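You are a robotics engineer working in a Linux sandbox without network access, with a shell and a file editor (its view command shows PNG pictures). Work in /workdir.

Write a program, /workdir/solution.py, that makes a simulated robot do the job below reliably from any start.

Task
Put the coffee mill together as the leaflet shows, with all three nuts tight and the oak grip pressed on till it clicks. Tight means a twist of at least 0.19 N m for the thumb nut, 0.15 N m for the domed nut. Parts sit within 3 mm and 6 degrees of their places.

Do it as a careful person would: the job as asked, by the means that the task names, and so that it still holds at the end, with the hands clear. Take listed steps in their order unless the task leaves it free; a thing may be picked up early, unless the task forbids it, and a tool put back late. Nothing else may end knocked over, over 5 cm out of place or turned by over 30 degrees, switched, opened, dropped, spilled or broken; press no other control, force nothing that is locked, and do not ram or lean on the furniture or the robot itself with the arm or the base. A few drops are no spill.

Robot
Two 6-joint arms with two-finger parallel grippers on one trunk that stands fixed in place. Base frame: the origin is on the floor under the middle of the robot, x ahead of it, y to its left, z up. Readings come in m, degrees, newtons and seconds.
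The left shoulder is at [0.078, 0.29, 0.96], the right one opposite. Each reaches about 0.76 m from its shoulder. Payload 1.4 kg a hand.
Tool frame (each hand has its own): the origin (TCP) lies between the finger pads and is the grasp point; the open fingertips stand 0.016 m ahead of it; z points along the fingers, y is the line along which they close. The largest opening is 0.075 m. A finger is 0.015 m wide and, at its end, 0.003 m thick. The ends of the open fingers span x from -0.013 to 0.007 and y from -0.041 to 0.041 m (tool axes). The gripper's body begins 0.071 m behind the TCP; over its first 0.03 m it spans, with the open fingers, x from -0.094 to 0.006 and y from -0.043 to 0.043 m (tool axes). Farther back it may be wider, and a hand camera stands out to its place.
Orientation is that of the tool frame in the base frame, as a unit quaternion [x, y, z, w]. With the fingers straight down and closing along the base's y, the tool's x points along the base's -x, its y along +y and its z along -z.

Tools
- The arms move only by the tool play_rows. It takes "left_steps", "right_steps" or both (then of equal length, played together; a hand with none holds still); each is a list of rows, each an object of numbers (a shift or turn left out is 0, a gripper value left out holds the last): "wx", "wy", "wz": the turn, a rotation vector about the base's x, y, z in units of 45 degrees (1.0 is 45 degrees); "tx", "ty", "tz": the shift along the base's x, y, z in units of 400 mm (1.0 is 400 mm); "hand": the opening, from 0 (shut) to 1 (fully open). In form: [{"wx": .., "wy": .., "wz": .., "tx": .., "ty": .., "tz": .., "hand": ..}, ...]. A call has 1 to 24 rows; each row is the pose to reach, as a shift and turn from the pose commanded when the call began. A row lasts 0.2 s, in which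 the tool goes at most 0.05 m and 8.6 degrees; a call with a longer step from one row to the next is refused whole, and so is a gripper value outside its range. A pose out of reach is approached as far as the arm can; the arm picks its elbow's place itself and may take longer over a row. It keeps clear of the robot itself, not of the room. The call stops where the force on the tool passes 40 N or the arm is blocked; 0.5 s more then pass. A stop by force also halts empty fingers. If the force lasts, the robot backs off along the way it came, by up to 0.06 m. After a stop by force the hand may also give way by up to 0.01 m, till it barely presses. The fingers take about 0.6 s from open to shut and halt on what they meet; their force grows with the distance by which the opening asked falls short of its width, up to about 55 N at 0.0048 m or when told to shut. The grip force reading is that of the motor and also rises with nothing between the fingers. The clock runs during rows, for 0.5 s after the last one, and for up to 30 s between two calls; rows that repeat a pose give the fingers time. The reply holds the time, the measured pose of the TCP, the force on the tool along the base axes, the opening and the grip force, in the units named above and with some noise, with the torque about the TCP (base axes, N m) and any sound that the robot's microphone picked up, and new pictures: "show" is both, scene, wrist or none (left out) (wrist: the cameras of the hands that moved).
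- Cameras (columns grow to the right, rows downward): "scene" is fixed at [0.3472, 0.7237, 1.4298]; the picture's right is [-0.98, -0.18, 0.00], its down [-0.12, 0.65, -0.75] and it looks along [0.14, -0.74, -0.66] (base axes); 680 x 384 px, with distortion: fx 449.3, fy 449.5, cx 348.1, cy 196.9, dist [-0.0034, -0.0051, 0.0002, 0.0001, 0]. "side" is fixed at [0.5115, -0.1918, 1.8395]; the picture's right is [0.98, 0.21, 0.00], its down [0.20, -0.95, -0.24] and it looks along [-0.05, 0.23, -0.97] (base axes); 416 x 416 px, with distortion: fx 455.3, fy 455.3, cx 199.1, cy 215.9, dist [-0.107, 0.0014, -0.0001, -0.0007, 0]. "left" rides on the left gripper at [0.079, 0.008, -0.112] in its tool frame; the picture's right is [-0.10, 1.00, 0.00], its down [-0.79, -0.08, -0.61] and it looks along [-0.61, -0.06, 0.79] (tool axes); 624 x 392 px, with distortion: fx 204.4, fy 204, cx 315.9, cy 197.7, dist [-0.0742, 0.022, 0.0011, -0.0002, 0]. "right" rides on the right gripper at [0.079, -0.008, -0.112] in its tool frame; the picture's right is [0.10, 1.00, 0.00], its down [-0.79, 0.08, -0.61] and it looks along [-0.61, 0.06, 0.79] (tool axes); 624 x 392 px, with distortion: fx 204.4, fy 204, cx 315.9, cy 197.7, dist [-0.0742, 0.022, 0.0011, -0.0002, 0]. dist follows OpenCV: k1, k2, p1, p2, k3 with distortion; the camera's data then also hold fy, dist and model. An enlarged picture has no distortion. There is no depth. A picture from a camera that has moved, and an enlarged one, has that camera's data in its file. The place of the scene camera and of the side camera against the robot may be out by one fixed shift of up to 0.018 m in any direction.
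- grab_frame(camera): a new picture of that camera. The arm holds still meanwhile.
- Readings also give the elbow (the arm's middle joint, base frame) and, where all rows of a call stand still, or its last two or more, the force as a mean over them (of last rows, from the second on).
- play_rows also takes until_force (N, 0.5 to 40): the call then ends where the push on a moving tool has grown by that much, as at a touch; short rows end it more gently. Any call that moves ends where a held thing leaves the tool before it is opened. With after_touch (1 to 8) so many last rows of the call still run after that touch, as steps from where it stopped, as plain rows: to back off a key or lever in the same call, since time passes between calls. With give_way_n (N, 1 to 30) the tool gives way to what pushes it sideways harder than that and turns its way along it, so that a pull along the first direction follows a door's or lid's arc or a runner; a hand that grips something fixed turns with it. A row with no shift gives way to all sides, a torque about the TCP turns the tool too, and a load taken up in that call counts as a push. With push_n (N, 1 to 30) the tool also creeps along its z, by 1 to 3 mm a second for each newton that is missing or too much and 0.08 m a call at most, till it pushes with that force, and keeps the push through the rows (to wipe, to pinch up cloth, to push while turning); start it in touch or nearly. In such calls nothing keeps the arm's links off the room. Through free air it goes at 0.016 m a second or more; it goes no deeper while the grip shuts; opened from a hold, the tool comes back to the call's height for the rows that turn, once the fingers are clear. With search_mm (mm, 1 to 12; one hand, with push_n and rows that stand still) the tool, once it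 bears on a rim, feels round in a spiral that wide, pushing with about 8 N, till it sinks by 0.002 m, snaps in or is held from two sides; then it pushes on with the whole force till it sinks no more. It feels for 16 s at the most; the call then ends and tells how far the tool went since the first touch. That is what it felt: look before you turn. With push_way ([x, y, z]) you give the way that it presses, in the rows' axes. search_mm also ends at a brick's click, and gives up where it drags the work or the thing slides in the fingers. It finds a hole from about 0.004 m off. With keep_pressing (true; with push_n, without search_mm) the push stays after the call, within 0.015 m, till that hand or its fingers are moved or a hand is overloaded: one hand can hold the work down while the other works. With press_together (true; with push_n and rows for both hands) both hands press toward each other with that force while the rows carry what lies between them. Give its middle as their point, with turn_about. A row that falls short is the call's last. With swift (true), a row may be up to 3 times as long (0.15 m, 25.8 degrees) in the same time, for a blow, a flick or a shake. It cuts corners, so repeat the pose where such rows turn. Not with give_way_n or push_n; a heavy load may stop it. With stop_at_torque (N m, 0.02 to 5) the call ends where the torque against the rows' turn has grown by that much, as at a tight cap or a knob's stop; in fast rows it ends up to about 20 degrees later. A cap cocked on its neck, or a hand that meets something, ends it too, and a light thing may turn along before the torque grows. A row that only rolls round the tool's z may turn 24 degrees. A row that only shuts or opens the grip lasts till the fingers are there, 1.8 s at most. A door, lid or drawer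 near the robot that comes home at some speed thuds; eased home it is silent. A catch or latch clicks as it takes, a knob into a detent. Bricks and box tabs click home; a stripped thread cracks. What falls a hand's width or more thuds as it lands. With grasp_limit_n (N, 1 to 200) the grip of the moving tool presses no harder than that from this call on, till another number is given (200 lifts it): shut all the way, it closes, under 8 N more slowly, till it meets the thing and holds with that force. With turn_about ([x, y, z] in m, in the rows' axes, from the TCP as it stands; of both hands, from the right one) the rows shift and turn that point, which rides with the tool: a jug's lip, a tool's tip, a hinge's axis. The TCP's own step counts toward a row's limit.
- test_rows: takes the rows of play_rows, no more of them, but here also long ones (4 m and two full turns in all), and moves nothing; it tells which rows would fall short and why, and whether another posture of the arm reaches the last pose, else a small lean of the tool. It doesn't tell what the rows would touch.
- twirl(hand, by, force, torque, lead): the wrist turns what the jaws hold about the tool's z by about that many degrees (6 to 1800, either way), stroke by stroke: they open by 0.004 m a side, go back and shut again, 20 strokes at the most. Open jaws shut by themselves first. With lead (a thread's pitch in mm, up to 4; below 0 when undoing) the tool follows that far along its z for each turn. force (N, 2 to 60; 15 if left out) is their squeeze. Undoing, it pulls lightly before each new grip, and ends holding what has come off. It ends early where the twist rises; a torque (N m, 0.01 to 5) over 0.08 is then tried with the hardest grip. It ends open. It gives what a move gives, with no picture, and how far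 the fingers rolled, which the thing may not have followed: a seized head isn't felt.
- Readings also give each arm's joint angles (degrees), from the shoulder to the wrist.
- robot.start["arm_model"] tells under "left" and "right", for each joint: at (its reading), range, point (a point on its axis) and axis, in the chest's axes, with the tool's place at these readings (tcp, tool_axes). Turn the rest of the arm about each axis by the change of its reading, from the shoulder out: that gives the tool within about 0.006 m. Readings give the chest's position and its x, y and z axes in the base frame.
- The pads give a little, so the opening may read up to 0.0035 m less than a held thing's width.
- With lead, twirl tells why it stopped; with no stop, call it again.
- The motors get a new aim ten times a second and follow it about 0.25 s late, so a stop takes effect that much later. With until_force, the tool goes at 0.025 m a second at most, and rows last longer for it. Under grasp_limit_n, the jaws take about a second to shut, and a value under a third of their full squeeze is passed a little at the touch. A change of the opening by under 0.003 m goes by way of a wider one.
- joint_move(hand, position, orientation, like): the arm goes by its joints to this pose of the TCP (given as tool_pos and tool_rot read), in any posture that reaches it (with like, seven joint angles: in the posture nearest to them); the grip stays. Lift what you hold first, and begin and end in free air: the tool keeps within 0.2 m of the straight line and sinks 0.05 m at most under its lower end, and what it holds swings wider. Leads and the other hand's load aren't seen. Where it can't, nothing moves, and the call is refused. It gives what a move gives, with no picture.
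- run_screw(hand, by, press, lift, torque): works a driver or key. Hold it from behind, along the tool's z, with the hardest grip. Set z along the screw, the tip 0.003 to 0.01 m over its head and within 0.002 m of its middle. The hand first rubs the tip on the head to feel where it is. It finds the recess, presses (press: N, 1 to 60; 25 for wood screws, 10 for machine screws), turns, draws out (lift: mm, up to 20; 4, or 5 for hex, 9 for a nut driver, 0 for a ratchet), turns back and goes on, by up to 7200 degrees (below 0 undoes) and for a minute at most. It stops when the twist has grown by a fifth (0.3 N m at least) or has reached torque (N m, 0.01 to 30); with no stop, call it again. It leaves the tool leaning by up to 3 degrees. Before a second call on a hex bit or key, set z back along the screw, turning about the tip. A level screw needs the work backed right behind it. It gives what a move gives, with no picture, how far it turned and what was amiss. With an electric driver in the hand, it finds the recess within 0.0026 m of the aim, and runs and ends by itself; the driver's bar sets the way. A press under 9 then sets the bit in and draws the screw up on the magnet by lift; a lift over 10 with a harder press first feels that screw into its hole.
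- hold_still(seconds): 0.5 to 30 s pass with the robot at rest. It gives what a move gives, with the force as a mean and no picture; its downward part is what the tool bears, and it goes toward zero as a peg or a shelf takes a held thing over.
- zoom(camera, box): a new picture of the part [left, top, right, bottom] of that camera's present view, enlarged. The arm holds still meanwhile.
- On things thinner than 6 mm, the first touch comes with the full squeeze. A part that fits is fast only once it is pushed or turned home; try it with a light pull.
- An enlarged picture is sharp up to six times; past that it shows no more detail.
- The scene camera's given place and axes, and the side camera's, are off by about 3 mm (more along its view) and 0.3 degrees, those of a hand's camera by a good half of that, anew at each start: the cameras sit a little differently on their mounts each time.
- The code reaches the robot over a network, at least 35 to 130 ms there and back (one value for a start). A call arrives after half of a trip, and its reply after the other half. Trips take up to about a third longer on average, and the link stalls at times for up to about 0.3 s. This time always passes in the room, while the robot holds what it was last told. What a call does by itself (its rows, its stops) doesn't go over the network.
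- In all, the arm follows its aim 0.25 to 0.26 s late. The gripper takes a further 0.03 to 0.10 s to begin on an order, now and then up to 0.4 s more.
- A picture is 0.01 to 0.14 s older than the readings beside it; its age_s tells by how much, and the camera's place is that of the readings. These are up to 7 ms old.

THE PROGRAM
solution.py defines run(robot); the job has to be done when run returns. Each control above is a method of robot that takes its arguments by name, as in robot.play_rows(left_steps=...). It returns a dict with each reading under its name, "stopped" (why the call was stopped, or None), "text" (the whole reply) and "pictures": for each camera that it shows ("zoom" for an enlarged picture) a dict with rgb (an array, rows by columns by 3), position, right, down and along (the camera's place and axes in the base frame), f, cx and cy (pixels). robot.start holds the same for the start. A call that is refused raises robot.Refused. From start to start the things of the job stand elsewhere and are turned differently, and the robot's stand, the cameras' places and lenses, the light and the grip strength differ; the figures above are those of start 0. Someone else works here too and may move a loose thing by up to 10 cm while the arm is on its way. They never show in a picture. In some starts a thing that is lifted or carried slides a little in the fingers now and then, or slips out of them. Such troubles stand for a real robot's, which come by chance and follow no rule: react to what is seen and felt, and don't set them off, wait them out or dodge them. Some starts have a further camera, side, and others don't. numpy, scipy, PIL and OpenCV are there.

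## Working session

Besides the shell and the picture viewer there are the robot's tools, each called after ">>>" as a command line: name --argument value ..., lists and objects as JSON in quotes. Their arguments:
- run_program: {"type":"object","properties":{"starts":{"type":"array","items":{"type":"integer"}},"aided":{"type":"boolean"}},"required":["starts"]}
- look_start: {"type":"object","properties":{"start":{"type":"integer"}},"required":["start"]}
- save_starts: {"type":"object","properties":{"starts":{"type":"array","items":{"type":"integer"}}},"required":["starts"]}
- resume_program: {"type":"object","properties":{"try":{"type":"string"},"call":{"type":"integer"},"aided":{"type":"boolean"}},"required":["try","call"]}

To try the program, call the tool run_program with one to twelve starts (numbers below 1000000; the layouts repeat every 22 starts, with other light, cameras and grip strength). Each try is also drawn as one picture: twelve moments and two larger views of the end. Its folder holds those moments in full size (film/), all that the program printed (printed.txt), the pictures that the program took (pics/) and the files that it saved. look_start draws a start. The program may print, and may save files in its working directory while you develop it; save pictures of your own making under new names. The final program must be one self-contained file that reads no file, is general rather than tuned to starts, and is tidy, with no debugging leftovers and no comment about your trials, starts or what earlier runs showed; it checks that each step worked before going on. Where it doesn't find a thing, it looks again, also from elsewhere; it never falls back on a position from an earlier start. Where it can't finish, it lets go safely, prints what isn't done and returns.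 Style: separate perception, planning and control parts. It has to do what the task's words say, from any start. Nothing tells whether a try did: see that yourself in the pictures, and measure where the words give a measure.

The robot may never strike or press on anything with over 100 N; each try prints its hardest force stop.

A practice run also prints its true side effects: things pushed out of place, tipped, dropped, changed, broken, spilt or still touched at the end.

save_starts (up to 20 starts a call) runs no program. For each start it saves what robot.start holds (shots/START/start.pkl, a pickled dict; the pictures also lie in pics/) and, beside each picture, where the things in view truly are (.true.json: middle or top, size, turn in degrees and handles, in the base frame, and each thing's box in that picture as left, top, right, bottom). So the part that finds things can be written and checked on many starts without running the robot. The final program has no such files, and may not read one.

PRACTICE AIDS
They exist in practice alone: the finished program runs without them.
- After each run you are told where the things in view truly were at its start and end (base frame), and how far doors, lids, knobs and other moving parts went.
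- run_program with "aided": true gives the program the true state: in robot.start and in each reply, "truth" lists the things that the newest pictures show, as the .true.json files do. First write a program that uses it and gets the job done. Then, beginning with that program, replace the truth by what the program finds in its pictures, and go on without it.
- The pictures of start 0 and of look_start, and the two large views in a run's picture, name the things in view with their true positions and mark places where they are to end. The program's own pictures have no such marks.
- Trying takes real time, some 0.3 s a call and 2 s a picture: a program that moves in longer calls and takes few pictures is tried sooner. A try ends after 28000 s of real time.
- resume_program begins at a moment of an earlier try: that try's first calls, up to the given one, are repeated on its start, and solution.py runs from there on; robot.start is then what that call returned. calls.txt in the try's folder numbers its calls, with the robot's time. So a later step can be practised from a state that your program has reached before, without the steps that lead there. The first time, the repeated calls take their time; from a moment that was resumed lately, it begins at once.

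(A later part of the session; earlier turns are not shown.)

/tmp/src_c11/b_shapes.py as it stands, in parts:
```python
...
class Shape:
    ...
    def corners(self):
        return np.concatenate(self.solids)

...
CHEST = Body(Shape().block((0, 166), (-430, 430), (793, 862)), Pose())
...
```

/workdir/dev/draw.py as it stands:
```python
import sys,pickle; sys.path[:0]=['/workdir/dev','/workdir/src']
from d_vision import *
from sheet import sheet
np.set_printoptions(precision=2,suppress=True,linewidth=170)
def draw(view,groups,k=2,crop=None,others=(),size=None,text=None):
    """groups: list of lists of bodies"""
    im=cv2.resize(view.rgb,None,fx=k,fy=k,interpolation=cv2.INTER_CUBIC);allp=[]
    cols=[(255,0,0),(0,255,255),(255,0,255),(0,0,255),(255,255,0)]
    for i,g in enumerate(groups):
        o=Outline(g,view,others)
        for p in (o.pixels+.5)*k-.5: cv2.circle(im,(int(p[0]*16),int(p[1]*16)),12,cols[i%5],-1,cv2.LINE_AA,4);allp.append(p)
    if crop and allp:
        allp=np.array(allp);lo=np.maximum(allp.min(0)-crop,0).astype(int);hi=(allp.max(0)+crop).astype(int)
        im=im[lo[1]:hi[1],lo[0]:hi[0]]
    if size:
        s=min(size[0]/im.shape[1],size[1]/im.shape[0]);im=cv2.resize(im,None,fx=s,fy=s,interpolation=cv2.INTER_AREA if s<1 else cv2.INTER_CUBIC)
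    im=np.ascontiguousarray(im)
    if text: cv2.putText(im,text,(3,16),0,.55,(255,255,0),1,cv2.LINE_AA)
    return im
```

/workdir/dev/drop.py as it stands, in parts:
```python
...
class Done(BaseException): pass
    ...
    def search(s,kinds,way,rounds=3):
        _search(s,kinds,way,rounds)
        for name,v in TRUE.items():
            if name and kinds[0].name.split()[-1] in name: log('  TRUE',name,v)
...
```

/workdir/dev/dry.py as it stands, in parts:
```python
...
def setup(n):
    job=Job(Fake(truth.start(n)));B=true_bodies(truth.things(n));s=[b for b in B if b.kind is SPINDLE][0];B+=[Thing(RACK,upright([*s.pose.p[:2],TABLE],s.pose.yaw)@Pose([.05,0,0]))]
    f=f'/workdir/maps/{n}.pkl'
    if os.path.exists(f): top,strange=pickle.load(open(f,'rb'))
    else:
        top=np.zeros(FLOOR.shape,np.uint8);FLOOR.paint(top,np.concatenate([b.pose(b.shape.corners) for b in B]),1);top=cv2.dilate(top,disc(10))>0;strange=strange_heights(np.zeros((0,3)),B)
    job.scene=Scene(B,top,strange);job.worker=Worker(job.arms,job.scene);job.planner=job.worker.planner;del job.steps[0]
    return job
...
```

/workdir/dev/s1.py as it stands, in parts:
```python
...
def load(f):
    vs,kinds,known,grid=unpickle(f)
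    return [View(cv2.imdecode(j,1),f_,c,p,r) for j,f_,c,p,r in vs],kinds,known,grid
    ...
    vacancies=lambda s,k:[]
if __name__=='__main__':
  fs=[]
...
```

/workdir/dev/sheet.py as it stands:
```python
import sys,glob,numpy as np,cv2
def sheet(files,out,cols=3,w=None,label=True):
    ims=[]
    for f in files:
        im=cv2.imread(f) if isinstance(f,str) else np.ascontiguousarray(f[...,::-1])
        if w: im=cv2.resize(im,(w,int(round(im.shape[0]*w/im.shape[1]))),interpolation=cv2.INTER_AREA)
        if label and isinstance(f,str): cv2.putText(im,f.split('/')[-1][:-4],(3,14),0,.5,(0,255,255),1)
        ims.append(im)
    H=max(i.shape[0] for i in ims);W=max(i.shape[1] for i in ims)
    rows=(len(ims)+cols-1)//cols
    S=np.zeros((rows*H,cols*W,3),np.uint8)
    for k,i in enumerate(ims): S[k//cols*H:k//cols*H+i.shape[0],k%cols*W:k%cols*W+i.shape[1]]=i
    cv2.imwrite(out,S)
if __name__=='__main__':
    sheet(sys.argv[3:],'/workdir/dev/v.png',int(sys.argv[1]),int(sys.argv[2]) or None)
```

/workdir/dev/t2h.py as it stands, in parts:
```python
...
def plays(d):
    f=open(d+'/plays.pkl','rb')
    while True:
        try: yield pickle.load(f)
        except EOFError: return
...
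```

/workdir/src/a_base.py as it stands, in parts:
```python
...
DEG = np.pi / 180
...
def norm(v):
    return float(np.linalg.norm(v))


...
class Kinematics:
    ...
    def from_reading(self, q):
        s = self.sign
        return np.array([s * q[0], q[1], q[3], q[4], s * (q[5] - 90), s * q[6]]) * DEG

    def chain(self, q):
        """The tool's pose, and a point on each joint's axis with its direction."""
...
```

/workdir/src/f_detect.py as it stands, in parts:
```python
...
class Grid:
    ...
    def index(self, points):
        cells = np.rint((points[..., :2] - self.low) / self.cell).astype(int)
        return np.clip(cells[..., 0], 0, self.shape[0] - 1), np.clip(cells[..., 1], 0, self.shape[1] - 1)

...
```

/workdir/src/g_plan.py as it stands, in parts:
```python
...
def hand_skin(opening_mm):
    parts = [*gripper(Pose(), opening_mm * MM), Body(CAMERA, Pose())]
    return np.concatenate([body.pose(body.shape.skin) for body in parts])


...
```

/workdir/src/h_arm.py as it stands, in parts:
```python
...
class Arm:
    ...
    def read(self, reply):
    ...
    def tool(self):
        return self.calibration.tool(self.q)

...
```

```bash
cd /workdir; for d in runs/038_*; do echo "== $d $(grep -h ROOM $d/log.txt | cut -c1-80)"; awk '/ DROP /{h=$0; sub(/.* at /,"",h); sub(/ k .*/,"",h); tr=0; sh=0; se=0} / CASE /{tr=0;sh=0;se=0;h="nodrop"} / TROUBLE /{tr++} / SHIFT /{sh++} / SEARCH /{se++} / RESULT /{r=$0; sub(/RESULT /,"",r); print "  " r, h, "tr" tr, "sh" sh, "se" se}' $d/log.txt | cut -c1-130; done
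```

```text
== runs/038_start45 48 ROOM None
  85 ring burr ok 27 [0.53 0.28 0.88] tr1 sh0 se1
  134 spacer ok 31 [ 0.42 -0.08  0.83] tr1 sh0 se1
  449 bridge ok 295 [0.41 0.05 0.91] tr4 sh6 se8
  510 spring ok 43 [0.41 0.26 0.88] tr1 sh1 se1
  574 oak grip ok 48 [0.43 0.27 0.88] tr1 sh1 se1
  651 hopper ok 58 [0.48 0.25 0.91] tr2 sh1 se2
  694 thumb nut ok 26 [ 0.46 -0.06  0.9 ] tr1 sh0 se1
== runs/038_start46 90 ROOM None
  338 spacer FAIL the spacer is not where it was 237 [0.34 0.03 0.9 ] tr7 sh1 se9
  378 bridge ok 28 [ 0.64 -0.15  0.79] tr1 sh0 se1
  897 spring FAIL the spring is not where it was 501 [0.41 0.42 0.83] tr7 sh6 se13
  937 oak grip ok 29 [0.49 0.19 0.86] tr1 sh0 se1
  1027 hopper ok 74 [0.46 0.18 0.92] tr3 sh1 se3
  1073 thumb nut ok 29 [ 0.37 -0.23  0.82] tr1 sh0 se1
== runs/038_start47 115 ROOM None
  182 bridge ok 55 [0.46 0.31 0.9 ] tr2 sh2 se1
  226 spring ok 27 [0.4  0.3  0.89] tr1 sh0 se1
  269 oak grip ok 26 [0.5  0.14 0.85] tr1 sh0 se1
  315 hopper ok 28 [0.35 0.46 0.8 ] tr1 sh0 se1
  350 thumb nut FAIL the thumb nut is out of reach 19 [0.43 0.2  0.91] tr7 sh0 se1
  553 spindle ok 193 [0.58 0.21 0.81] tr6 sh8 se6
  727 crank FAIL the crank is not where it was 61 [0.5  0.15 0.83] tr4 sh3 se2
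  765 domed nut ok 28 [0.41 0.16 0.9 ] tr1 sh0 se1
  816 grind wheel ok 33 [0.43 0.09 0.86] tr2 sh1 se1
  864 drawer ok 30 [0.22 0.25 0.84] tr1 sh0 se1
  910 collar ok 30 [0.52 0.11 0.93] tr1 sh0 se1
  985 ring burr ok 59 [0.42 0.32 0.86] tr1 sh2 se1
  1069 spacer ok 66 [0.49 0.14 0.87] tr2 sh2 se2
== runs/038_start49 118 ROOM None
  159 spring ok 30 [0.46 0.13 0.85] tr1 sh0 se1
  207 oak grip ok 30 [0.35 0.14 0.88] tr1 sh0 se1
  250 hopper ok 27 [0.35 0.4  0.83] tr1 sh0 se1
  296 thumb nut ok 29 [ 0.45 -0.01  0.87] tr1 sh0 se1
  397 spindle FAIL the spindle is not where it was 83 [0.48 0.18 0.85] tr7 sh6 se3
  451 crank ok 28 [0.36 0.47 0.81] tr1 sh0 se1
  551 domed nut ok 82 [0.46 0.11 0.91] tr3 sh1 se2
  598 grind wheel ok 29 [0.39 0.16 0.94] tr1 sh0 se1
  788 drawer ok 155 [0.54 0.14 0.85] tr2 sh0 se5
  850 drawer FAIL the drawer has moved 217 [0.54 0.14 0.85] tr7 sh0 se7
  887 collar ok 28 [0.73 0.22 0.81] tr1 sh0 se1
== runs/038_start50 80 ROOM None
  137 oak grip ok 46 [0.49 0.23 0.88] tr1 sh1 se1
  199 hopper ok 45 [0.39 0.3  0.9 ] tr1 sh1 se1
  244 thumb nut ok 28 [0.32 0.01 0.9 ] tr1 sh0 se1
  375 spindle ok 113 [0.45 0.18 0.93] tr1 sh0 se3
  375 spindle FAIL there is no room to put the spindle down 113 [0.45 0.18 0.93] tr7 sh0 se3
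  530 crank FAIL the crank is not where it was 126 [0.38 0.01 0.83] tr7 sh6 se5
  572 domed nut ok 30 [0.56 0.18 0.9 ] tr1 sh0 se1
  645 grind wheel ok 28 [0.5  0.04 0.88] tr1 sh0 se1
  691 drawer ok 28 [0.46 0.33 0.9 ] tr1 sh0 se1
  735 collar ok 28 [0.67 0.1  0.86] tr1 sh0 se1
  804 ring burr ok 51 [0.43 0.23 0.88] tr1 sh0 se2
  850 spacer ok 29 [0.4  0.08 0.9 ] tr1 sh0 se1
  914 bridge ok 30 [ 0.49 -0.02  0.85] tr1 sh0 se1
  960 spring ok 28 [ 0.59 -0.04  0.8 ] tr1 sh0 se1
== runs/038_start52 63 ROOM the left arm was stopped: out of reach
  99 hopper ok 26 [0.57 0.23 0.86] tr1 sh0 se1
  148 thumb nut ok 31 [ 0.41 -0.14  0.9 ] tr1 sh0 se1
  193 spindle ok 28 [ 0.56 -0.1   0.93] tr1 sh0 se1
  193 spindle FAIL there is no room to put the spindle down 28 [ 0.56 -0.1   0.93] tr7 sh0 se1
  204 crank FAIL there is no room to put the spindle down 204 nodrop tr7 sh1 se0
  920 domed nut FAIL the domed nut is nowhere to be seen 702 [ 0.66 -0.13  0.77] tr7 sh0 se21
  1054 grind wheel FAIL the grind wheel is out of reach 125 [ 0.66 -0.07  0.87] tr7 sh0 se4
  1094 drawer ok 28 [0.34 0.09 0.84] tr1 sh0 se1
== runs/038_start56 55 ROOM None
  97 thumb nut ok 30 [0.45 0.02 0.9 ] tr1 sh0 se1
  1250 spindle FAIL the spindle is nowhere to be seen 1135 [0.6  0.06 0.77] tr7 sh4 se33
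== runs/038_start57 81 ROOM None
  221 spindle ok 130 [0.49 0.06 0.93] tr1 sh1 se3
  266 crank ok 28 [0.43 0.32 0.84] tr1 sh0 se1
  319 domed nut ok 33 [0.43 0.   0.88] tr1 sh0 se1
  367 grind wheel ok 29 [0.48 0.05 0.84] tr1 sh0 se1
  413 drawer ok 28 [0.24 0.19 0.91] tr1 sh0 se1
  462 collar ok 30 [ 0.44 -0.06  0.81] tr1 sh0 se1
  511 ring burr ok 30 [0.49 0.21 0.9 ] tr1 sh0 se1
  740 spacer FAIL the spacer is out of reach 167 [0.49 0.07 0.93] tr6 sh3 se3
  782 bridge ok 30 [0.47 0.08 0.83] tr1 sh0 se1
  843 spring ok 44 [0.42 0.29 0.8 ] tr1 sh1 se1
  901 oak grip ok 41 [0.44 0.21 0.84] tr1 sh1 se1
  943 hopper ok 26 [0.38 0.14 0.91] tr1 sh0 se1
  979 thumb nut FAIL the thumb nut is out of reach 18 [0.34 0.01 0.92] tr7 sh0 se1
== runs/038_start59 67 ROOM None
  258 crank FAIL the crank is not where it was 181 [0.39 0.02 0.88] tr7 sh6 se6
  301 domed nut ok 32 [0.44 0.06 0.92] tr1 sh0 se1
  345 grind wheel ok 28 [ 0.41 -0.06  0.81] tr1 sh0 se1
  392 drawer ok 28 [0.35 0.37 0.87] tr1 sh0 se1
  440 collar ok 28 [0.33 0.   0.81] tr1 sh0 se1
  501 ring burr ok 28 [0.51 0.37 0.84] tr1 sh0 se1
  550 spacer ok 31 [ 0.35 -0.2   0.77] tr1 sh0 se1
  617 bridge ok 49 [0.45 0.07 0.89] tr1 sh1 se1
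  660 spring ok 26 [0.36 0.52 0.81] tr1 sh0 se1
  811 oak grip ok 32 [0.43 0.08 0.96] tr1 sh0 se1
  856 hopper ok 29 [0.52 0.24 0.84] tr1 sh0 se1
  915 thumb nut FAIL the thumb nut is out of reach 41 [0.37 0.15 0.93] tr7 sh0 se2
  1038 spindle ok 112 [ 0.58 -0.09  0.81] tr1 sh0 se3
  1038 spindle FAIL there is no room to put the spindle down 112 [ 0.58 -0.09  0.81] tr7 sh0 se3
== runs/038_start62 81 ROOM None
  122 domed nut ok 30 [ 0.46 -0.05  0.85] tr1 sh0 se1
  172 grind wheel ok 31 [ 0.41 -0.01  0.89] tr1 sh0 se1
  222 drawer ok 31 [0.31 0.3  0.88] tr1 sh0 se1
  290 collar ok 29 [ 0.4  -0.06  0.84] tr1 sh0 se1
  360 ring burr ok 26 [0.54 0.17 0.94] tr1 sh0 se1
  406 spacer ok 29 [0.45 0.02 0.91] tr1 sh0 se1
  453 bridge ok 28 [ 0.48 -0.07  0.83] tr1 sh0 se1
  502 spring ok 30 [0.44 0.02 0.94] tr1 sh0 se1
  1137 oak grip FAIL the oak grip is nowhere to be seen 613 [0.4  0.17 0.89] tr6 sh0 se18
  1216 hopper ok 68 [0.6  0.31 0.82] tr1 sh1 se2
== runs/038_start64 66 ROOM None
  109 grind wheel ok 32 [0.34 0.05 0.91] tr1 sh0 se1
  159 drawer ok 31 [0.26 0.33 0.87] tr1 sh0 se1
  205 collar ok 28 [0.56 0.12 0.82] tr1 sh0 se1
  249 ring burr ok 28 [0.31 0.37 0.87] tr1 sh0 se1
  297 spacer ok 30 [ 0.4  -0.01  0.88] tr1 sh0 se1
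  345 bridge ok 29 [ 0.57 -0.11  0.79] tr1 sh0 se1
  392 spring ok 30 [0.35 0.03 0.94] tr1 sh0 se1
  438 oak grip ok 30 [0.38 0.11 0.9 ] tr1 sh0 se1
  484 hopper ok 28 [0.39 0.27 0.81] tr1 sh0 se1
  530 thumb nut ok 30 [ 0.35 -0.07  0.78] tr1 sh0 se1
  578 spindle ok 30 [0.6  0.05 0.91] tr1 sh0 se1
  642 crank ok 29 [0.44 0.1  0.88] tr1 sh0 se1
  692 domed nut ok 30 [ 0.43 -0.04  0.88] tr1 sh0 se1
== runs/038_start65 50 ROOM None
  91 drawer ok 30 [0.35 0.16 0.81] tr1 sh0 se1
  158 collar ok 50 [ 0.39 -0.11  0.85] tr1 sh0 se2
  203 ring burr ok 28 [ 0.55 -0.01  0.9 ] tr1 sh0 se1
  248 spacer ok 26 [ 0.36 -0.26  0.85] tr1 sh0 se1
  276 spacer ok 54 [ 0.36 -0.26  0.85] tr2 sh0 se2
  676 bridge ok 384 [ 0.37 -0.11  0.91] tr4 sh4 se10
  850 spring ok 156 [ 0.35 -0.19  0.86] tr2 sh1 se4
  894 oak grip ok 26 [ 0.59 -0.28  0.82] tr1 sh0 se1
  938 hopper ok 26 [0.46 0.14 0.78] tr1 sh0 se1
  985 thumb nut ok 28 [ 0.23 -0.22  0.82] tr1 sh0 se1
  1030 spindle ok 28 [ 0.52 -0.37  0.82] tr1 sh0 se1
  1030 spindle FAIL there is no room to put the spindle down 28 [ 0.52 -0.37  0.82] tr7 sh0 se1
  1042 crank FAIL there is no room to put the spindle down 2 [0.38 0.29 0.82] tr7 sh0 se0
  1072 domed nut FAIL the domed nut is out of reach 18 [ 0.71 -0.42  0.8 ] tr7 sh0 se1
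  1110 grind wheel ok 28 [ 0.41 -0.08  0.91] tr1 sh0 se1
```

```bash
cd /workdir; cat dev/lg.sh; dev/lg.sh 038_start52 0 64 'see |colour|  off|travel: t.*\] open [0-9.]* *$' | cut -c1-330 | head -50
```

```text
#!/bin/bash
# lg.sh run from [to]
awk -v a=$2 -v b=${3:-99999} '$1+0>=a && $1+0<=b' /workdir/runs/$1*/log.txt | grep -v "travel\|lift\|^ \|^$${4:+\|$4}" | sed 's/  */ /g; s/\[ /[/g; s/ \]/]/g; s/\. / /g; s/\.\]/]/g; s/-0 /0 /g' | cut -c1-130
2 work place 4.57 left [0.4 0.09 0.74] -89.80 from [0.51 0.06 0.74] -89.80
2 SHIFT bridge 1.50 right [0.34 -0.04 0.74] [0.34 -0.09 0.74] lean 0.26 tilt 0.00
4 see bridge q0.86 n200 d [-1.1 -1.8 0.6 -0.1 0.2 -0.1]
4 colour 0.50
6 see bridge q0.87 n191 d [0.3 -0.4 -0.1 0 0.1 -0.1]
6 colour 0.49
8 off [0.87 -0.38 0.54]
9 grip: t34 short [-1.3 0.3 -0.4 0.1 -0.1 0.2] F [-1 -2 -1] open 23.9 
11 see bridge q0.86 n183 d [-1.1 0.1 0 0.1 -0.1 0.1]
13 see bridge q0.87 n183 d [0 0 -0.1 0 -0.1 -0]
15 down: t41 short [-1.2 -0.8 -3.1 -0.2 0 -0.3] F [0 -1 0] open 23.9 
18 see bridge q0.87 n191 d [0.8 -0.6 1.3 0 0.2 -0.1]
18 colour 0.66
18 SHIFT crank 0.55 left [0.36 0.1 0.74] [0.35 0.45 0.74] lean 10.00 tilt 0.00
22 see crank q0.62 n135 d [-0.6 -0.6 -4.2 -0.1 0.3 0]
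22 colour 2.76
24 see crank q0.60 n162 d [1.7 1.5 0.9 -0.3 0.4 0.2]
24 colour 2.53
25 off [0.08 1.01 -0.65]
26 grip: t60 short [-0.5 0.6 -0.4 0.3 0.1 -0.1] F [-1 1 0] open 18.8 
27 SLIPPED: t62 short [0 1.3 0.4 0.7 -0.3 -0.1] F [1 -1 -0] open 0.0 
27 TROUBLE the crank is not where it was 
27 CHECKPOINT 27 done 1 cpu 21 wall 128
44 novel [0.88 0.36 0.75] [(1.0, 0), (1.0, 52), (1.0, 180), (1.0, 147), (0.82, 90), (1.0, 141), (0.7, 90), (1.0, 142), (1.0, 90), 
44 novel [0.3 0.08 0.75] [(0.66, 0), (0.65, 1), (0.28, 180), (0.54, 150), (0.1, 90), (0.65, 1), (-0.05, 90), (0.65, 1), (0.61, 90)
44 novel [0.88 -0.16 0.76] [(0.86, 0), (0.97, 45), (0.8, 180), (1.0, 140), (0.54, 90), (1.0, 63), (0.31, 90), (0.99, 124), (0.89, 
44 SEARCH ['crank'] [0.32 0.09 0.32 0.08] 4 [('crank', array([0.32, 0.09, 0.73]), 0.69, 180)]
44 TRUE iron crank (44, {'centre': [0.318, 0.088, 0.757], 'size': [0.108, 0.019, 0.034], 'yaw': -154.0, 'tilt': 0, 'foot_top_z': [
44 work place 4.07 left [0.4 0.09 0.74] -89.80 from [0.51 0.06 0.74] -89.80
44 SHIFT crank 14.83 left [0.36 0.11 0.77] [0.33 0.2 0.75] lean 50.00 tilt 90.00
46 STOP: t112 short [-1 2.6 -54.2 0.3 -0.4 -0.1] F [0 0 1] open 31.4 
47 STOP: t114 short [2.9 -2.3 -56.7 -0.5 -0.4 -0.1] F [0 1 0] open 31.4 
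48 STOP: t116 short [1.9 -1.5 -56.3 -0.7 0.2 0.3] F [0 0 1] open 31.4 
48 TROUBLE the left arm was stopped: out of reach 
48 CHECKPOINT 48 done 1 cpu 46 wall 233
48 work place 4.07 left [0.4 0.09 0.74] -89.80 from [0.51 0.06 0.74] -89.80
48 SHIFT crank 14.83 left [0.36 0.11 0.77] [0.33 0.2 0.75] lean 50.00 tilt 90.00
49 STOP: t133 short [1.7 -1.4 -56.6 -1 0 0.2] F [0 0 0] open 31.4 
50 STOP: t134 short [0.8 -1.7 -55.9 -0.7 -0.2 -0.1] F [0 1 -0] open 31.4 
51 STOP: t136 short [2.4 -1.8 -56.8 -0.7 -0.2 -0.1] F [0 0 -0] open 31.4 
51 TROUBLE the left arm was stopped: out of reach 
51 CHECKPOINT 51 done 1 cpu 62 wall 270
51 work place 4.07 left [0.4 0.09 0.74] -89.80 from [0.51 0.06 0.74] -89.80
51 SHIFT crank 14.83 left [0.36 0.11 0.77] [0.33 0.2 0.75] lean 50.00 tilt 90.00
52 STOP: t154 short [1.6 -1.6 -53.9 -0.7 -0.1 0.2] F [0 2 1] open 31.4 
53 STOP: t155 short [1.7 -2.4 -55.5 -0.9 -0.2 0.1] F [0 0 0] open 31.4 
54 STOP: t157 short [1.7 -1.2 -55 -0.9 -0.3 -0.1] F [0 1 1] open 31.4 
54 TROUBLE the left arm was stopped: out of reach 
54 CHECKPOINT 54 done 1 cpu 78 wall 310
54 work place 4.07 left [0.4 0.09 0.74] -89.80 from [0.51 0.06 0.74] -89.80
```

```bash
cd /workdir; cat dev/pl.py; python - <<'EOF'
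import pickle
f=open('/workdir/runs/038_start52/plays.pkl','rb')
try:
    while 1:
        n,kw,r=pickle.load(f)
        if n in(46,47): print(n,r['text'][:900],'\n',r['left_joint angles'],r['left_elbow'],r['right_tool_pos'],r['right_elbow'])
except EOFError: pass
EOF
grep -h "STOP" runs/038_*/log.txt | wc -l; grep "TROUBLE" runs/038_*/log.txt | sed 's/.*TROUBLE //' | sed 's/the \(ring burr\|oak grip\|thumb nut\|domed nut\|grind wheel\|[a-z]*\) \(is\|has\|does\)/X \2/' | sort | uniq -c | sort -rn | head -20
```

```text
import sys,pickle,numpy as np,glob
run,a,b=sys.argv[1],int(sys.argv[2]),int(sys.argv[3])
f=open(glob.glob(f'/workdir/runs/{run}*')[0]+'/plays.pkl','rb')
while True:
    try: n,kw,r=pickle.load(f)
    except EOFError: break
    if a<=n<=b:
        side='left' if 'left_steps' in kw else 'right';rows=kw[side+'_steps']
        print(n,side,len(rows),{k:v for k,v in kw.items() if 'steps' not in k},'t',r['t'],r[side+'_tool_pos'],r[side+'_opening'])
        if len(sys.argv)>4:
            print('  ',[(round(x['tx']*400),round(x['ty']*400),round(x['tz']*400)) for x in rows]);print('  ',r['text'][:int(sys.argv[4])])
46 t: 112.2
left_tool_pos: [0.3027, 0.0687, 0.8607]
left_tool_rot: [-0.216, 0.886, 0.07, 0.405]
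left_force: [-0.4, 0.5, 0.7]
left_ft_torque: [0.02, 0.0, -0.01]
left_opening: 0.0314
left_grip_force: 0.0
left_joint angles: [60.0, 14.8, 0.0, 122.2, 35.6, 138.1, 84.1]
left_elbow: [0.1041, 0.224, 1.215]
left hand out of reach, approached as far as the arm can: row 13 (row 13: the arm would meet the robot's body; short by 0.011 m and 0.0 degrees)
right_tool_pos: [0.2662, -0.4455, 1.0694]
right_tool_rot: [0.299, 0.946, -0.042, 0.122]
right_force: [0.6, -1.2, 0.6]
right_ft_torque: [0.01, -0.01, -0.01]
right_opening: 0.0749
right_grip_force: 0.1
right_joint angles: [-35.0, -4.9, 0.0, 87.8, 82.3, 90.4, 0.0]
right_elbow: [0.058, -0.299, 1.2231]
left joints allow a turn about the tool's z of: [210.0, -30.0]
chest position: [0.0001, 0.0001, 0.9601]
chest axes: [[1.0, 0.0, 0.0], [0.0, 1.0, 0.0], [0.0, 0. 
 [60.0, 14.8, 0.0, 122.2, 35.6, 138.1, 84.1] [0.1041, 0.224, 1.215] [0.2662, -0.4455, 1.0694] [0.058, -0.299, 1.2231]
47 t: 113.8
left_tool_pos: [0.2989, 0.0736, 0.8628]
left_tool_rot: [-0.213, 0.886, 0.076, 0.406]
left_force: [-0.1, 0.8, 0.3]
left_ft_torque: [0.0, 0.0, -0.02]
left_opening: 0.0314
left_grip_force: 0.1
left_joint angles: [60.3, 14.0, 0.0, 122.8, 37.0, 138.5, 84.5]
left_elbow: [0.101, 0.2269, 1.2161]
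left hand out of reach, approached as far as the arm can: row 5 (row 5: the arm would meet the robot's body; short by 0.013 m and 0.0 degrees)
right_tool_pos: [0.2661, -0.4455, 1.0694]
right_tool_rot: [0.298, 0.946, -0.041, 0.122]
right_force: [0.2, 0.8, 0.7]
right_ft_torque: [-0.02, -0.02, -0.01]
right_opening: 0.0749
right_grip_force: 0.1
right_joint angles: [-35.0, -4.9, 0.0, 87.8, 82.3, 90.4, 0.0]
right_elbow: [0.058, -0.299, 1.2231]
left joints allow a turn about the tool's z of: [180.0, -30.0]
chest position: [0.0001, 0.0001, 0.9601]
chest axes: [[1.0, 0.0, 0.0], [0.0, 1.0, 0.0], [0.0, 0.0 
 [60.3, 14.0, 0.0, 122.8, 37.0, 138.5, 84.5] [0.101, 0.2269, 1.2161] [0.2661, -0.4455, 1.0694] [0.058, -0.299, 1.2231]
26
    191 X is not where it was 
     78 there is no room to put the spindle down 
     35 X is out of reach 
     13 X is nowhere to be seen 
     12 X has moved 
      6 the left arm was stopped: out of reach 
      1 the left arm was stopped: stopped in row 18 (left hand): the arm was blocked; the commanded pose is now the measured one 
      1 the left arm was stopped: stopped in row 17 (left hand): the force on the tool passed its limit at 40 N (the readings are from after the stop); the commanded pose is now the measured one 
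      1 X is not seen in the fingers 
      1 X has not come to its place 
      1 X does not reach 
```

```bash
cd /workdir; sed -n 150,189p src/b_shapes.py; cat > dev/o3.py <<'EOF'
from dry import *
import glob
job=setup(8);A={a.side:a for a in job.arms}
lo,hi=CHEST.shape.corners.min(0),CHEST.shape.corners.max(0)
def d(p): return np.linalg.norm(p-np.clip(p,lo,hi),axis=1).min()
rows=[]
for fn in glob.glob('/workdir/runs/03[6-8]*/plays.pkl'):
    f=open(fn,'rb')
    try:
        while 1:
            n,kw,r=pickle.load(f);side='left' if 'left_steps' in kw else 'right';a=A[side];q=a.model.from_reading(r[side+'_joint angles']);tool,pts,_=a.model.chain(q)
            if pts[4][0]<.3: rows.append((d(tool(hand_skin(30))),d(pts[3:4]),d(pts[4:5]),"robot's body" in r['text'],fn[14:25],n,pts[4].round(2),(q/DEG).round()))
    except EOFError: pass
for k in(0,2):
    for r in sorted(rows,key=lambda r:r[k])[:8]: print(np.round(r[:3],3),r[3:])
    print()
print([(np.round(r[:3],3),r[4:7]) for r in rows if r[3]][::4])
EOF
dev/py o3.py
```

```text
            A = (d[:, :2] ** 2).sum(1)[:, None] - rise ** 2 + 1e-12
            B = ox * d[:, :1] + oy * d[:, 1:2] - r * rise
            square = B ** 2 - A * (ox ** 2 + oy ** 2 - r ** 2)
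            for sign in (-1, 1):
                t = (-B + sign * np.sqrt(np.maximum(square, 0))) / A
                s = (o[:, 2:] + t * d[:, 2:] - z0) / (z1 - z0)
                hidden[near] |= ((square > 0) & (s >= 0) & (s <= 1) & (t > 0.7 * MM) & (t < far[:, None])).any(1)
        return hidden


class Body:
    """A shape at a pose."""

    def __init__(self, shape, pose):
        self.shape, self.pose = shape, pose

    @property
    def centre(self):
        return self.pose(self.shape.centre)

    def contour(self, eye):
        edges = self.shape.contour(self.pose.local(eye))
        return np.c_[self.pose(edges[:, :3]), edges[:, 3:6] @ self.pose.R.T, edges[:, 6]]


def finger(sign):
    corners = [(-7, 0, 17), (5.5, 0, 17), (-7, 3, 17), (5.5, 3, 17), (7.5, 0, 0), (7.5, 0, -70), (7.5, 25, -70),
               (7.5, 25, -45), (-94, 0, -62), (-94, 0, -70), (-94, 20, -70)]
    return Shape().hull(np.array(corners) * [1, sign, 1])


FINGERS = {sign: finger(sign) for sign in (-1, 1)}
PALM = (Shape().block((-95, 8), (-46, 46), (-90, -66)).block((-95, -70), (-20, 20), (-120, -90))
        .turned([(0, -200, 0), (30, -200, 0), (30, -90, 0), (0, -90, 0)], at=(-44, 0)))
CAMERA = Shape().block((68, 104), (-22, 22), (-140, -104)).block((-16, 68), (-12, 12), (-140, -118))
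CHEST = Body(Shape().block((0, 166), (-430, 430), (793, 862)), Pose())


def gripper(tool, opening):
    return [Body(PALM, tool)] + [Body(shape, tool @ Pose([0, sign * opening / 2, 0])) for sign, shape in FINGERS.items()]
[0.   0.14 0.06] (False, '038_start45', 421, array([0.16, 0.05, 0.93]), array([ 74.,  40., 104.,  51.,  50., -63.]))
[0.   0.13 0.06] (True, '038_start59', 605, array([ 0.16, -0.04,  0.92]), array([-74.,  40., 108.,  48., -50.,  65.]))
[0.   0.22 0.15] (True, '038_start52', 46, array([0.21, 0.03, 1.  ]), array([-60.,  15., 122.,  36., -48., -84.]))
[0.   0.22 0.15] (True, '038_start52', 47, array([0.21, 0.04, 1.01]), array([-60.,  14., 123.,  37., -48., -84.]))
[0.   0.22 0.15] (True, '038_start52', 48, array([0.21, 0.04, 1.  ]), array([-60.,  14., 123.,  36., -49., -84.]))
[0.   0.22 0.15] (True, '038_start52', 49, array([0.21, 0.03, 1.  ]), array([-60.,  14., 123.,  37., -49., -84.]))
[0.   0.22 0.15] (True, '038_start52', 50, array([0.21, 0.04, 1.  ]), array([-60.,  14., 123.,  37., -49., -84.]))
[0.   0.22 0.15] (True, '038_start52', 51, array([0.21, 0.04, 1.  ]), array([-60.,  14., 123.,  37., -49., -85.]))

[0.01 0.09 0.04] (False, '038_start50', 141, array([ 0.21, -0.07,  0.87]), array([-68.,  57.,  88.,  61., -32.,  45.]))
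[0.01 0.09 0.04] (False, '038_start50', 142, array([ 0.21, -0.07,  0.87]), array([-68.,  57.,  88.,  60., -32.,  45.]))
[0.01 0.09 0.04] (False, '038_start50', 140, array([ 0.21, -0.07,  0.87]), array([-68.,  57.,  88.,  61., -32.,  45.]))
[0.   0.09 0.04] (False, '038_start59', 603, array([ 0.21, -0.01,  0.86]), array([-64.,  45., 115.,  24., -50.,  82.]))
[0.   0.09 0.05] (False, '038_start59', 604, array([ 0.21, -0.01,  0.86]), array([-64.,  45., 115.,  24., -51.,  82.]))
[0.01 0.1  0.05] (False, '038_start59', 602, array([ 0.21, -0.  ,  0.87]), array([-63.,  43., 117.,  24., -49.,  83.]))
[0.   0.11 0.05] (False, '038_start50', 143, array([ 0.19, -0.1 ,  0.9 ]), array([-72.,  57.,  80.,  72., -30.,  42.]))
[0.   0.12 0.05] (False, '038_start52', 196, array([0.18, 0.02, 0.91]), array([-67.,  32., 126.,  23., -38.,  86.]))

[(array([0.01, 0.26, 0.19]), ('037_start47', 188, array([0.28, 0.17, 1.01]))), (array([0.  , 0.22, 0.15]), ('038_start52', 48, array([0.21, 0.04, 1.  ]))), (array([0.  , 0.22, 0.15]), ('038_start52', 52, array([0.21, 0.04, 1.  ]))), (array([0.  , 0.22, 0.15]), ('038_start52', 56, array([0.21, 0.04, 1.  ]))), (array([0.  , 0.22, 0.15]), ('038_start52', 60, array([0.21, 0.03, 1.  ])))]
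```

```bash
cd /workdir; cat > dev/lc.sh <<'EOF'
#!/bin/bash
# lc.sh run from to: compact log of a drop case
awk -v a=$2 -v b=${3:-99999} '$1+0>=a && $1+0<=b' /workdir/runs/$1*/log.txt | grep "SEARCH\|TRUE\|TROUBLE\|SHIFT\|MOVE\|grip:\|DROP\|RESULT\|STOP\|SLIP${4:+\|$4}" | sed "s/'size': [^]]*], //; s/, 'foot_top.*//; s/array//g; s/  */ /g; s/\[ /[/g; s/ \]/]/g; s/SEARCH \[[^]]*\] \[[^]]*\]/SEARCH/; s/short.*open/open/; s/ is not where it was/ lost/; s/'centre': //; s/[(){}']//g; s/TRUE [a-z ]*/TRUE /" | cut -c1-125
EOF
chmod +x dev/lc.sh; dev/lc.sh 038_start46 100 338 'see spacer' | head -42; echo; dev/lc.sh 038_start46 395 897 | grep -v TRUE | head -40
```

```text
100 see spacer q0.85 n60 d [2.8 0.7 2. -0. -0.2 0.1]
101 DROP spacer at [0.34 0.03 0.9] k 11 15
103 TROUBLE the spacer lost 
120 SEARCH 4 [spacer, [0.35, 0.02, 0.75], 0.7, 95]
120 TRUE 120, [0.353, 0.017, 0.755], yaw: -158.0, tilt: 114
120 MOVE spacer 4.39 right [0.35 0.04 0.75] lean 49.84
122 see spacer q0.32 n56 d [-3.1 -2.9 0.3 -0.5 -0.2 0.3]
123 see spacer q0.38 n55 d [-6.7 8.3 -1.4 7.1 2.5 -1.3]
123 TROUBLE the spacer lost 
141 SEARCH 4 [spacer, [0.66, -0.16, 0.77], 0.67, 47]
141 TRUE 141, [0.353, 0.017, 0.755], yaw: -158.0, tilt: 114
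141 MOVE spacer 2.71 right [0.67 -0.17 0.76] lean 19.82
143 see spacer q0.13 n69 d [-2.3 -6.1 1.3 3. 5.5 -1.2]
144 see spacer q0.31 n64 d [13.9 -20. -1.3 1.8 1.1 6.2]
144 TROUBLE the spacer lost 
161 SEARCH 4 []
183 SEARCH 9 [spacer, [0.35, 0.02, 0.75], 0.76, 97]
183 TRUE 183, [0.353, 0.017, 0.755], yaw: -158.0, tilt: 114
183 MOVE spacer 4.39 right [0.34 0.04 0.75] lean 49.84
185 see spacer q0.30 n59 d [-4.1 -4.9 1.1 2. 0.8 2.1]
186 see spacer q0.39 n60 d [-2.7 -2.9 1.2 3. 1.1 -1.1]
186 TROUBLE the spacer lost 
204 SEARCH 4 [spacer, [0.65, -0.16, 0.77], 0.71, 44]
226 SEARCH 9 [spacer, [0.65, -0.16, 0.77], 0.71, 44]
288 SEARCH 24 [spacer, [0.65, -0.16, 0.77], 0.71, 44]
288 TRUE 288, [0.353, 0.017, 0.755], yaw: -158.0, tilt: 114
288 MOVE spacer 2.68 right [0.66 -0.17 0.76] lean 19.82
290 see spacer q0.10 n70 d [-0. -7.6 1.2 3.5 -0. 2.8]
291 see spacer q0.33 n59 d [20.3 -23.3 -3.1 1. -1.2 8.6]
291 TROUBLE the spacer lost 
308 SEARCH 4 []
330 SEARCH 9 [spacer, [0.35, 0.02, 0.76], 0.58, 143]
330 TRUE 330, [0.353, 0.017, 0.755], yaw: -158.0, tilt: 114
330 MOVE spacer 3.47 left [0.36 0. 0.74] lean 49.85
333 see spacer q0.40 n58 d [-3. 5.9 -3.9 -5.5 -2.5 0.5]
334 see spacer q0.51 n48 d [-4.4 9.2 -3.3 -3.1 -1.1 0.3]
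334 TROUBLE the spacer has moved 
334 SHIFT spacer 14.45 right [0.35 0.01 0.74] [0.48 -0.02 0.75] lean 19.36 tilt 90.00
337 see spacer q0.21 n68 d [-1.9 -2.9 -0.6 -0.1 -0.1 0.1]
338 see spacer q0.30 n67 d [0. -13.9 1.5 -2.7 -0.2 -2.8]
338 TROUBLE the spacer lost 
338 RESULT spacer FAIL the spacer lost 237

396 DROP spring at [0.41 0.42 0.83] k 7 25
398 TROUBLE the spring lost 
414 SEARCH 4 [spring, [0.45, 0.36, 0.75], 0.58, 11]
414 SHIFT drawer 1.36 left [0.38 0.43 0.74] [0.51 0.12 0.74] lean 0.26 tilt 0.00
422 grip: t640 open 14.4 
431 MOVE spring 0.10 left [0.45 0.36 0.74] lean 0.22
434 TROUBLE the spring lost 
450 SEARCH 4 []
471 SEARCH 9 [spring, [0.6 , 0.1 , 0.75], 0.73, 3]
471 SHIFT drawer 2.26 left [0.51 0.12 0.74] [0.54 -0.05 0.74] lean 30.00 tilt 0.00
480 grip: t710 open 14.0 
489 MOVE spring 0.57 left [0.6 0.1 0.74] lean 30.11
492 TROUBLE the spring lost 
509 SEARCH 4 []
531 SEARCH 9 []
593 SEARCH 24 [spring, [0.61, 0.02, 0.75], 0.73, 2]
593 SHIFT drawer 1.70 left [0.54 -0.05 0.74] [0.5 0.12 0.74] lean 30.00 tilt 0.00
602 grip: t847 open 14.4 
611 MOVE spring 0.98 right [0.61 0.02 0.74] lean 39.82
615 TROUBLE the spring lost 
633 SEARCH 4 [spring, [0.59, 0.14, 0.75], 0.72, 8]
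633 SHIFT drawer 2.06 left [0.5 0.12 0.74] [0.54 -0.05 0.74] lean 30.00 tilt 0.00
642 grip: t915 open 14.4 
651 MOVE spring 0.50 left [0.59 0.14 0.74] lean 30.11
654 TROUBLE the spring lost 
671 SEARCH 4 []
693 SEARCH 9 [spring, [0.36, -0.13, 0.76], 0.54, 1]
755 SEARCH 24 [spring, [0.6 , 0.01, 0.75], 0.62, 3]
755 SHIFT drawer 1.78 left [0.54 -0.05 0.74] [0.55 0.08 0.74] lean 30.00 tilt 0.00
763 grip: t1058 open 14.4 
772 MOVE spring 0.98 right [0.6 0.01 0.74] lean 39.82
776 TROUBLE the spring lost 
794 SEARCH 4 []
816 SEARCH 9 []
878 SEARCH 24 [spring, [0.49, 0.14, 0.75], 0.82, 2]
878 SHIFT drawer 1.88 left [0.56 0.07 0.74] [0.55 -0. 0.74] lean 30.00 tilt 0.00
885 grip: t1207 open 14.4 
894 MOVE spring 0.08 left [0.49 0.14 0.74] lean 0.22
897 TROUBLE the spring lost 
897 RESULT spring FAIL the spring lost 501
```

```bash
cd /workdir; cat > dev/b1.py <<'EOF'
"""benchmark of the seeker on the drop test's searches"""
from s1 import *
import re,ast
def cases(pat='038'):
    out=[]
    for d in sorted(glob.glob(f'/workdir/runs/{pat}_*')):
        L=open(d+'/log.txt').read().split('\n')
        for i,l in enumerate(L):
            if ' SEARCH ' in l:
                n=int(l.split()[0]);nx=next((m for m in L[i+1:] if ' TRUE ' in m or ' MOVE ' in m or ' SHIFT' in m or 'TROUBLE' in m),'')
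                if ' TRUE ' not in nx: continue
                kind=re.search(r"SEARCH \['([a-z ]*)'",l).group(1)
                T=[ast.literal_eval(m[m.index('('):]) for m in L[L.index(nx,i):L.index(nx,i)+2] if ' TRUE ' in m and kind.split()[0] in m.split('(')[0]+'burr']
                if T and T[0][0]>=n-70: out.append((f'{d}/search_{n}.pkl',kind,np.array(T[0][1]['centre']),T[0][1]['tilt'],int(re.search(r'\] (\d+) \[',l).group(1)),l))
    return out
if __name__=='__main__':
    C=cases();seen=set()
    for f,kind,c,tilt,rounds,l in C:
        m=re.search(r"array\(\[([^]]*)\]\), ([0-9.]*), (\d+)\)",l)
        key=(f.split('/')[-2],kind,tuple(c))
        if key in seen: continue
        seen.add(key)
        p=m and np.array(m.group(1).split(','),float)
        if not m or norm(p-c)>.014 or min(abs(int(m.group(3))-tilt),abs(180-int(m.group(3))-tilt) if kind in('spacer','thumb nut','spring','collar','grind wheel') else 999)>6:
            print(f[23:-4].replace('search_',''),kind,c,tilt,'|',m and (p,m.group(2),m.group(3)))
    print(len(C),len(seen))
EOF
dev/py b1.py
```

```text
45/485 spring [0.41 0.25 0.75] 0 | (array([0.4 , 0.25, 0.75]), '0.83', '12')
45/545 oak grip [0.48 0.23 0.76] 162 | (array([0.48, 0.23, 0.76]), '0.63', '6')
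46/120 spacer [0.35 0.02 0.76] 114 | (array([0.35, 0.02, 0.75]), '0.7', '95')
46/414 spring [0.45 0.35 0.75] 180 | (array([0.45, 0.36, 0.75]), '0.58', '11')
46/450 spring [0.6  0.1  0.75] 180 | None
46/509 spring [0.61 0.02 0.75] 180 | None
46/633 spring [0.59 0.14 0.75] 180 | (array([0.59, 0.14, 0.75]), '0.72', '8')
46/671 spring [0.6  0.02 0.75] 180 | None
46/794 spring [0.49 0.14 0.75] 180 | None
46/998 hopper [0.39 0.52 0.77] 71 | (array([0.4 , 0.53, 0.77]), '0.5', '54')
46/1064 thumb nut [ 0.44 -0.11  0.75] 0 | (array([ 0.37, -0.23,  0.74]), '0.81', '1')
46/1109 spindle [ 0.48 -0.04  0.81] 0 | None
47/115 grind wheel [0.43 0.02 0.75] 0 | None
47/350 thumb nut [0.59 0.29 0.75] 0 | (array([0.38, 0.23, 0.83]), '0.67', '20')
47/411 spindle [0.71 0.23 0.75] 94 | (array([0.81, 0.32, 0.81]), '0.71', '2')
47/581 crank [ 0.42 -0.03  0.76] 0 | (array([ 0.42, -0.03,  0.73]), '0.56', '178')
47/685 crank [0.48 0.11 0.76] 0 | (array([0.48, 0.11, 0.73]), '0.71', '172')
49/148 spring [0.46 0.13 0.75] 0 | (array([0.46, 0.13, 0.75]), '0.82', '7')
49/286 thumb nut [ 0.49 -0.05  0.75] 0 | (array([ 0.45, -0.01,  0.74]), '0.76', '5')
49/488 domed nut [0.29 0.09 0.75] 90 | (array([0.29, 0.09, 0.75]), '0.72', '7')
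49/517 domed nut [0.29 0.09 0.75] 90 | (array([0.29, 0.09, 0.74]), '0.65', '173')
49/652 drawer [0.5  0.1  0.77] 12 | (array([0.49, 0.09, 0.76]), '0.44', '166')
50/235 thumb nut [0.34 0.02 0.75] 0 | (array([0.27, 0.04, 0.74]), '0.8', '5')
50/282 spindle [0.4  0.22 0.87] 55 | None
50/423 crank [ 0.39 -0.03  0.76] 0 | (array([ 0.39, -0.03,  0.72]), '0.79', '178')
50/772 ring burr [0.43 0.23 0.84] 0 | None
52/44 crank [0.32 0.09 0.76] 0 | (array([0.32, 0.09, 0.73]), '0.69', '180')
52/236 domed nut [ 0.66 -0.13  0.75] 0 | None
52/949 grind wheel [ 0.68 -0.06  0.75] 0 | (array([0.34, 0.09, 0.76]), '0.86', '133')
56/55 oak grip [0.43 0.39 0.76] 0 | None
56/86 thumb nut [ 0.53 -0.11  0.75] 0 | (array([0.45, 0.02, 0.74]), '0.8', '2')
56/134 spindle [ 0.79 -0.22  0.75] 95 | None
57/81 domed nut [ 0.52 -0.13  0.75] 0 | None
57/306 domed nut [0.43 0.   0.75] 0 | (array([0.43, 0.  , 0.75]), '0.71', '14')
57/546 spacer [0.71 0.09 0.76] 0 | (array([0.47, 0.04, 0.74]), '0.65', '87')
57/979 thumb nut [0.57 0.14 0.75] 0 | (array([0.34, 0.02, 0.83]), '0.77', '3')
59/67 oak grip [0.62 0.07 0.76] 0 | None
59/146 crank [ 0.51 -0.04  0.76] 0 | (array([ 0.51, -0.03,  0.73]), '0.69', '176')
59/893 thumb nut [0.38 0.14 0.83] 0 | None
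62/81 domed nut [ 0.41 -0.22  0.75] 0 | None
62/160 grind wheel [ 0.41 -0.01  0.9 ] 1 | (array([ 0.44, -0.01,  0.75]), '0.61', '2')
62/211 drawer [0.4  0.42 0.76] 0 | (array([0.38, 0.35, 0.78]), '0.68', '24')
64/66 domed nut [ 0.5  -0.21  0.75] 0 | None
64/148 drawer [0.27 0.3  0.76] 0 | (array([0.29, 0.28, 0.76]), '0.79', '1')
65/128 collar [ 0.39 -0.11  0.79] 0 | (array([ 0.85, -0.36,  0.76]), '0.57', '77')
65/312 bridge [ 0.37 -0.12  0.78] 154 | None
65/424 bridge [ 0.36 -0.13  0.77] 159 | (array([ 0.36, -0.13,  0.77]), '0.4', '175')
65/537 bridge [ 0.37 -0.13  0.77] 160 | (array([ 0.36, -0.13,  0.78]), '0.48', '119')
65/565 bridge [ 0.37 -0.13  0.77] 159 | (array([ 0.36, -0.13,  0.78]), '0.34', '174')
65/714 spring [ 0.37 -0.22  0.75] 90 | (array([ 0.37, -0.21,  0.75]), '0.75', '8')
65/1072 domed nut [ 0.7  -0.42  0.75] 0 | (array([0.87, 0.2 , 0.75]), '0.64', '97')
262 142
```

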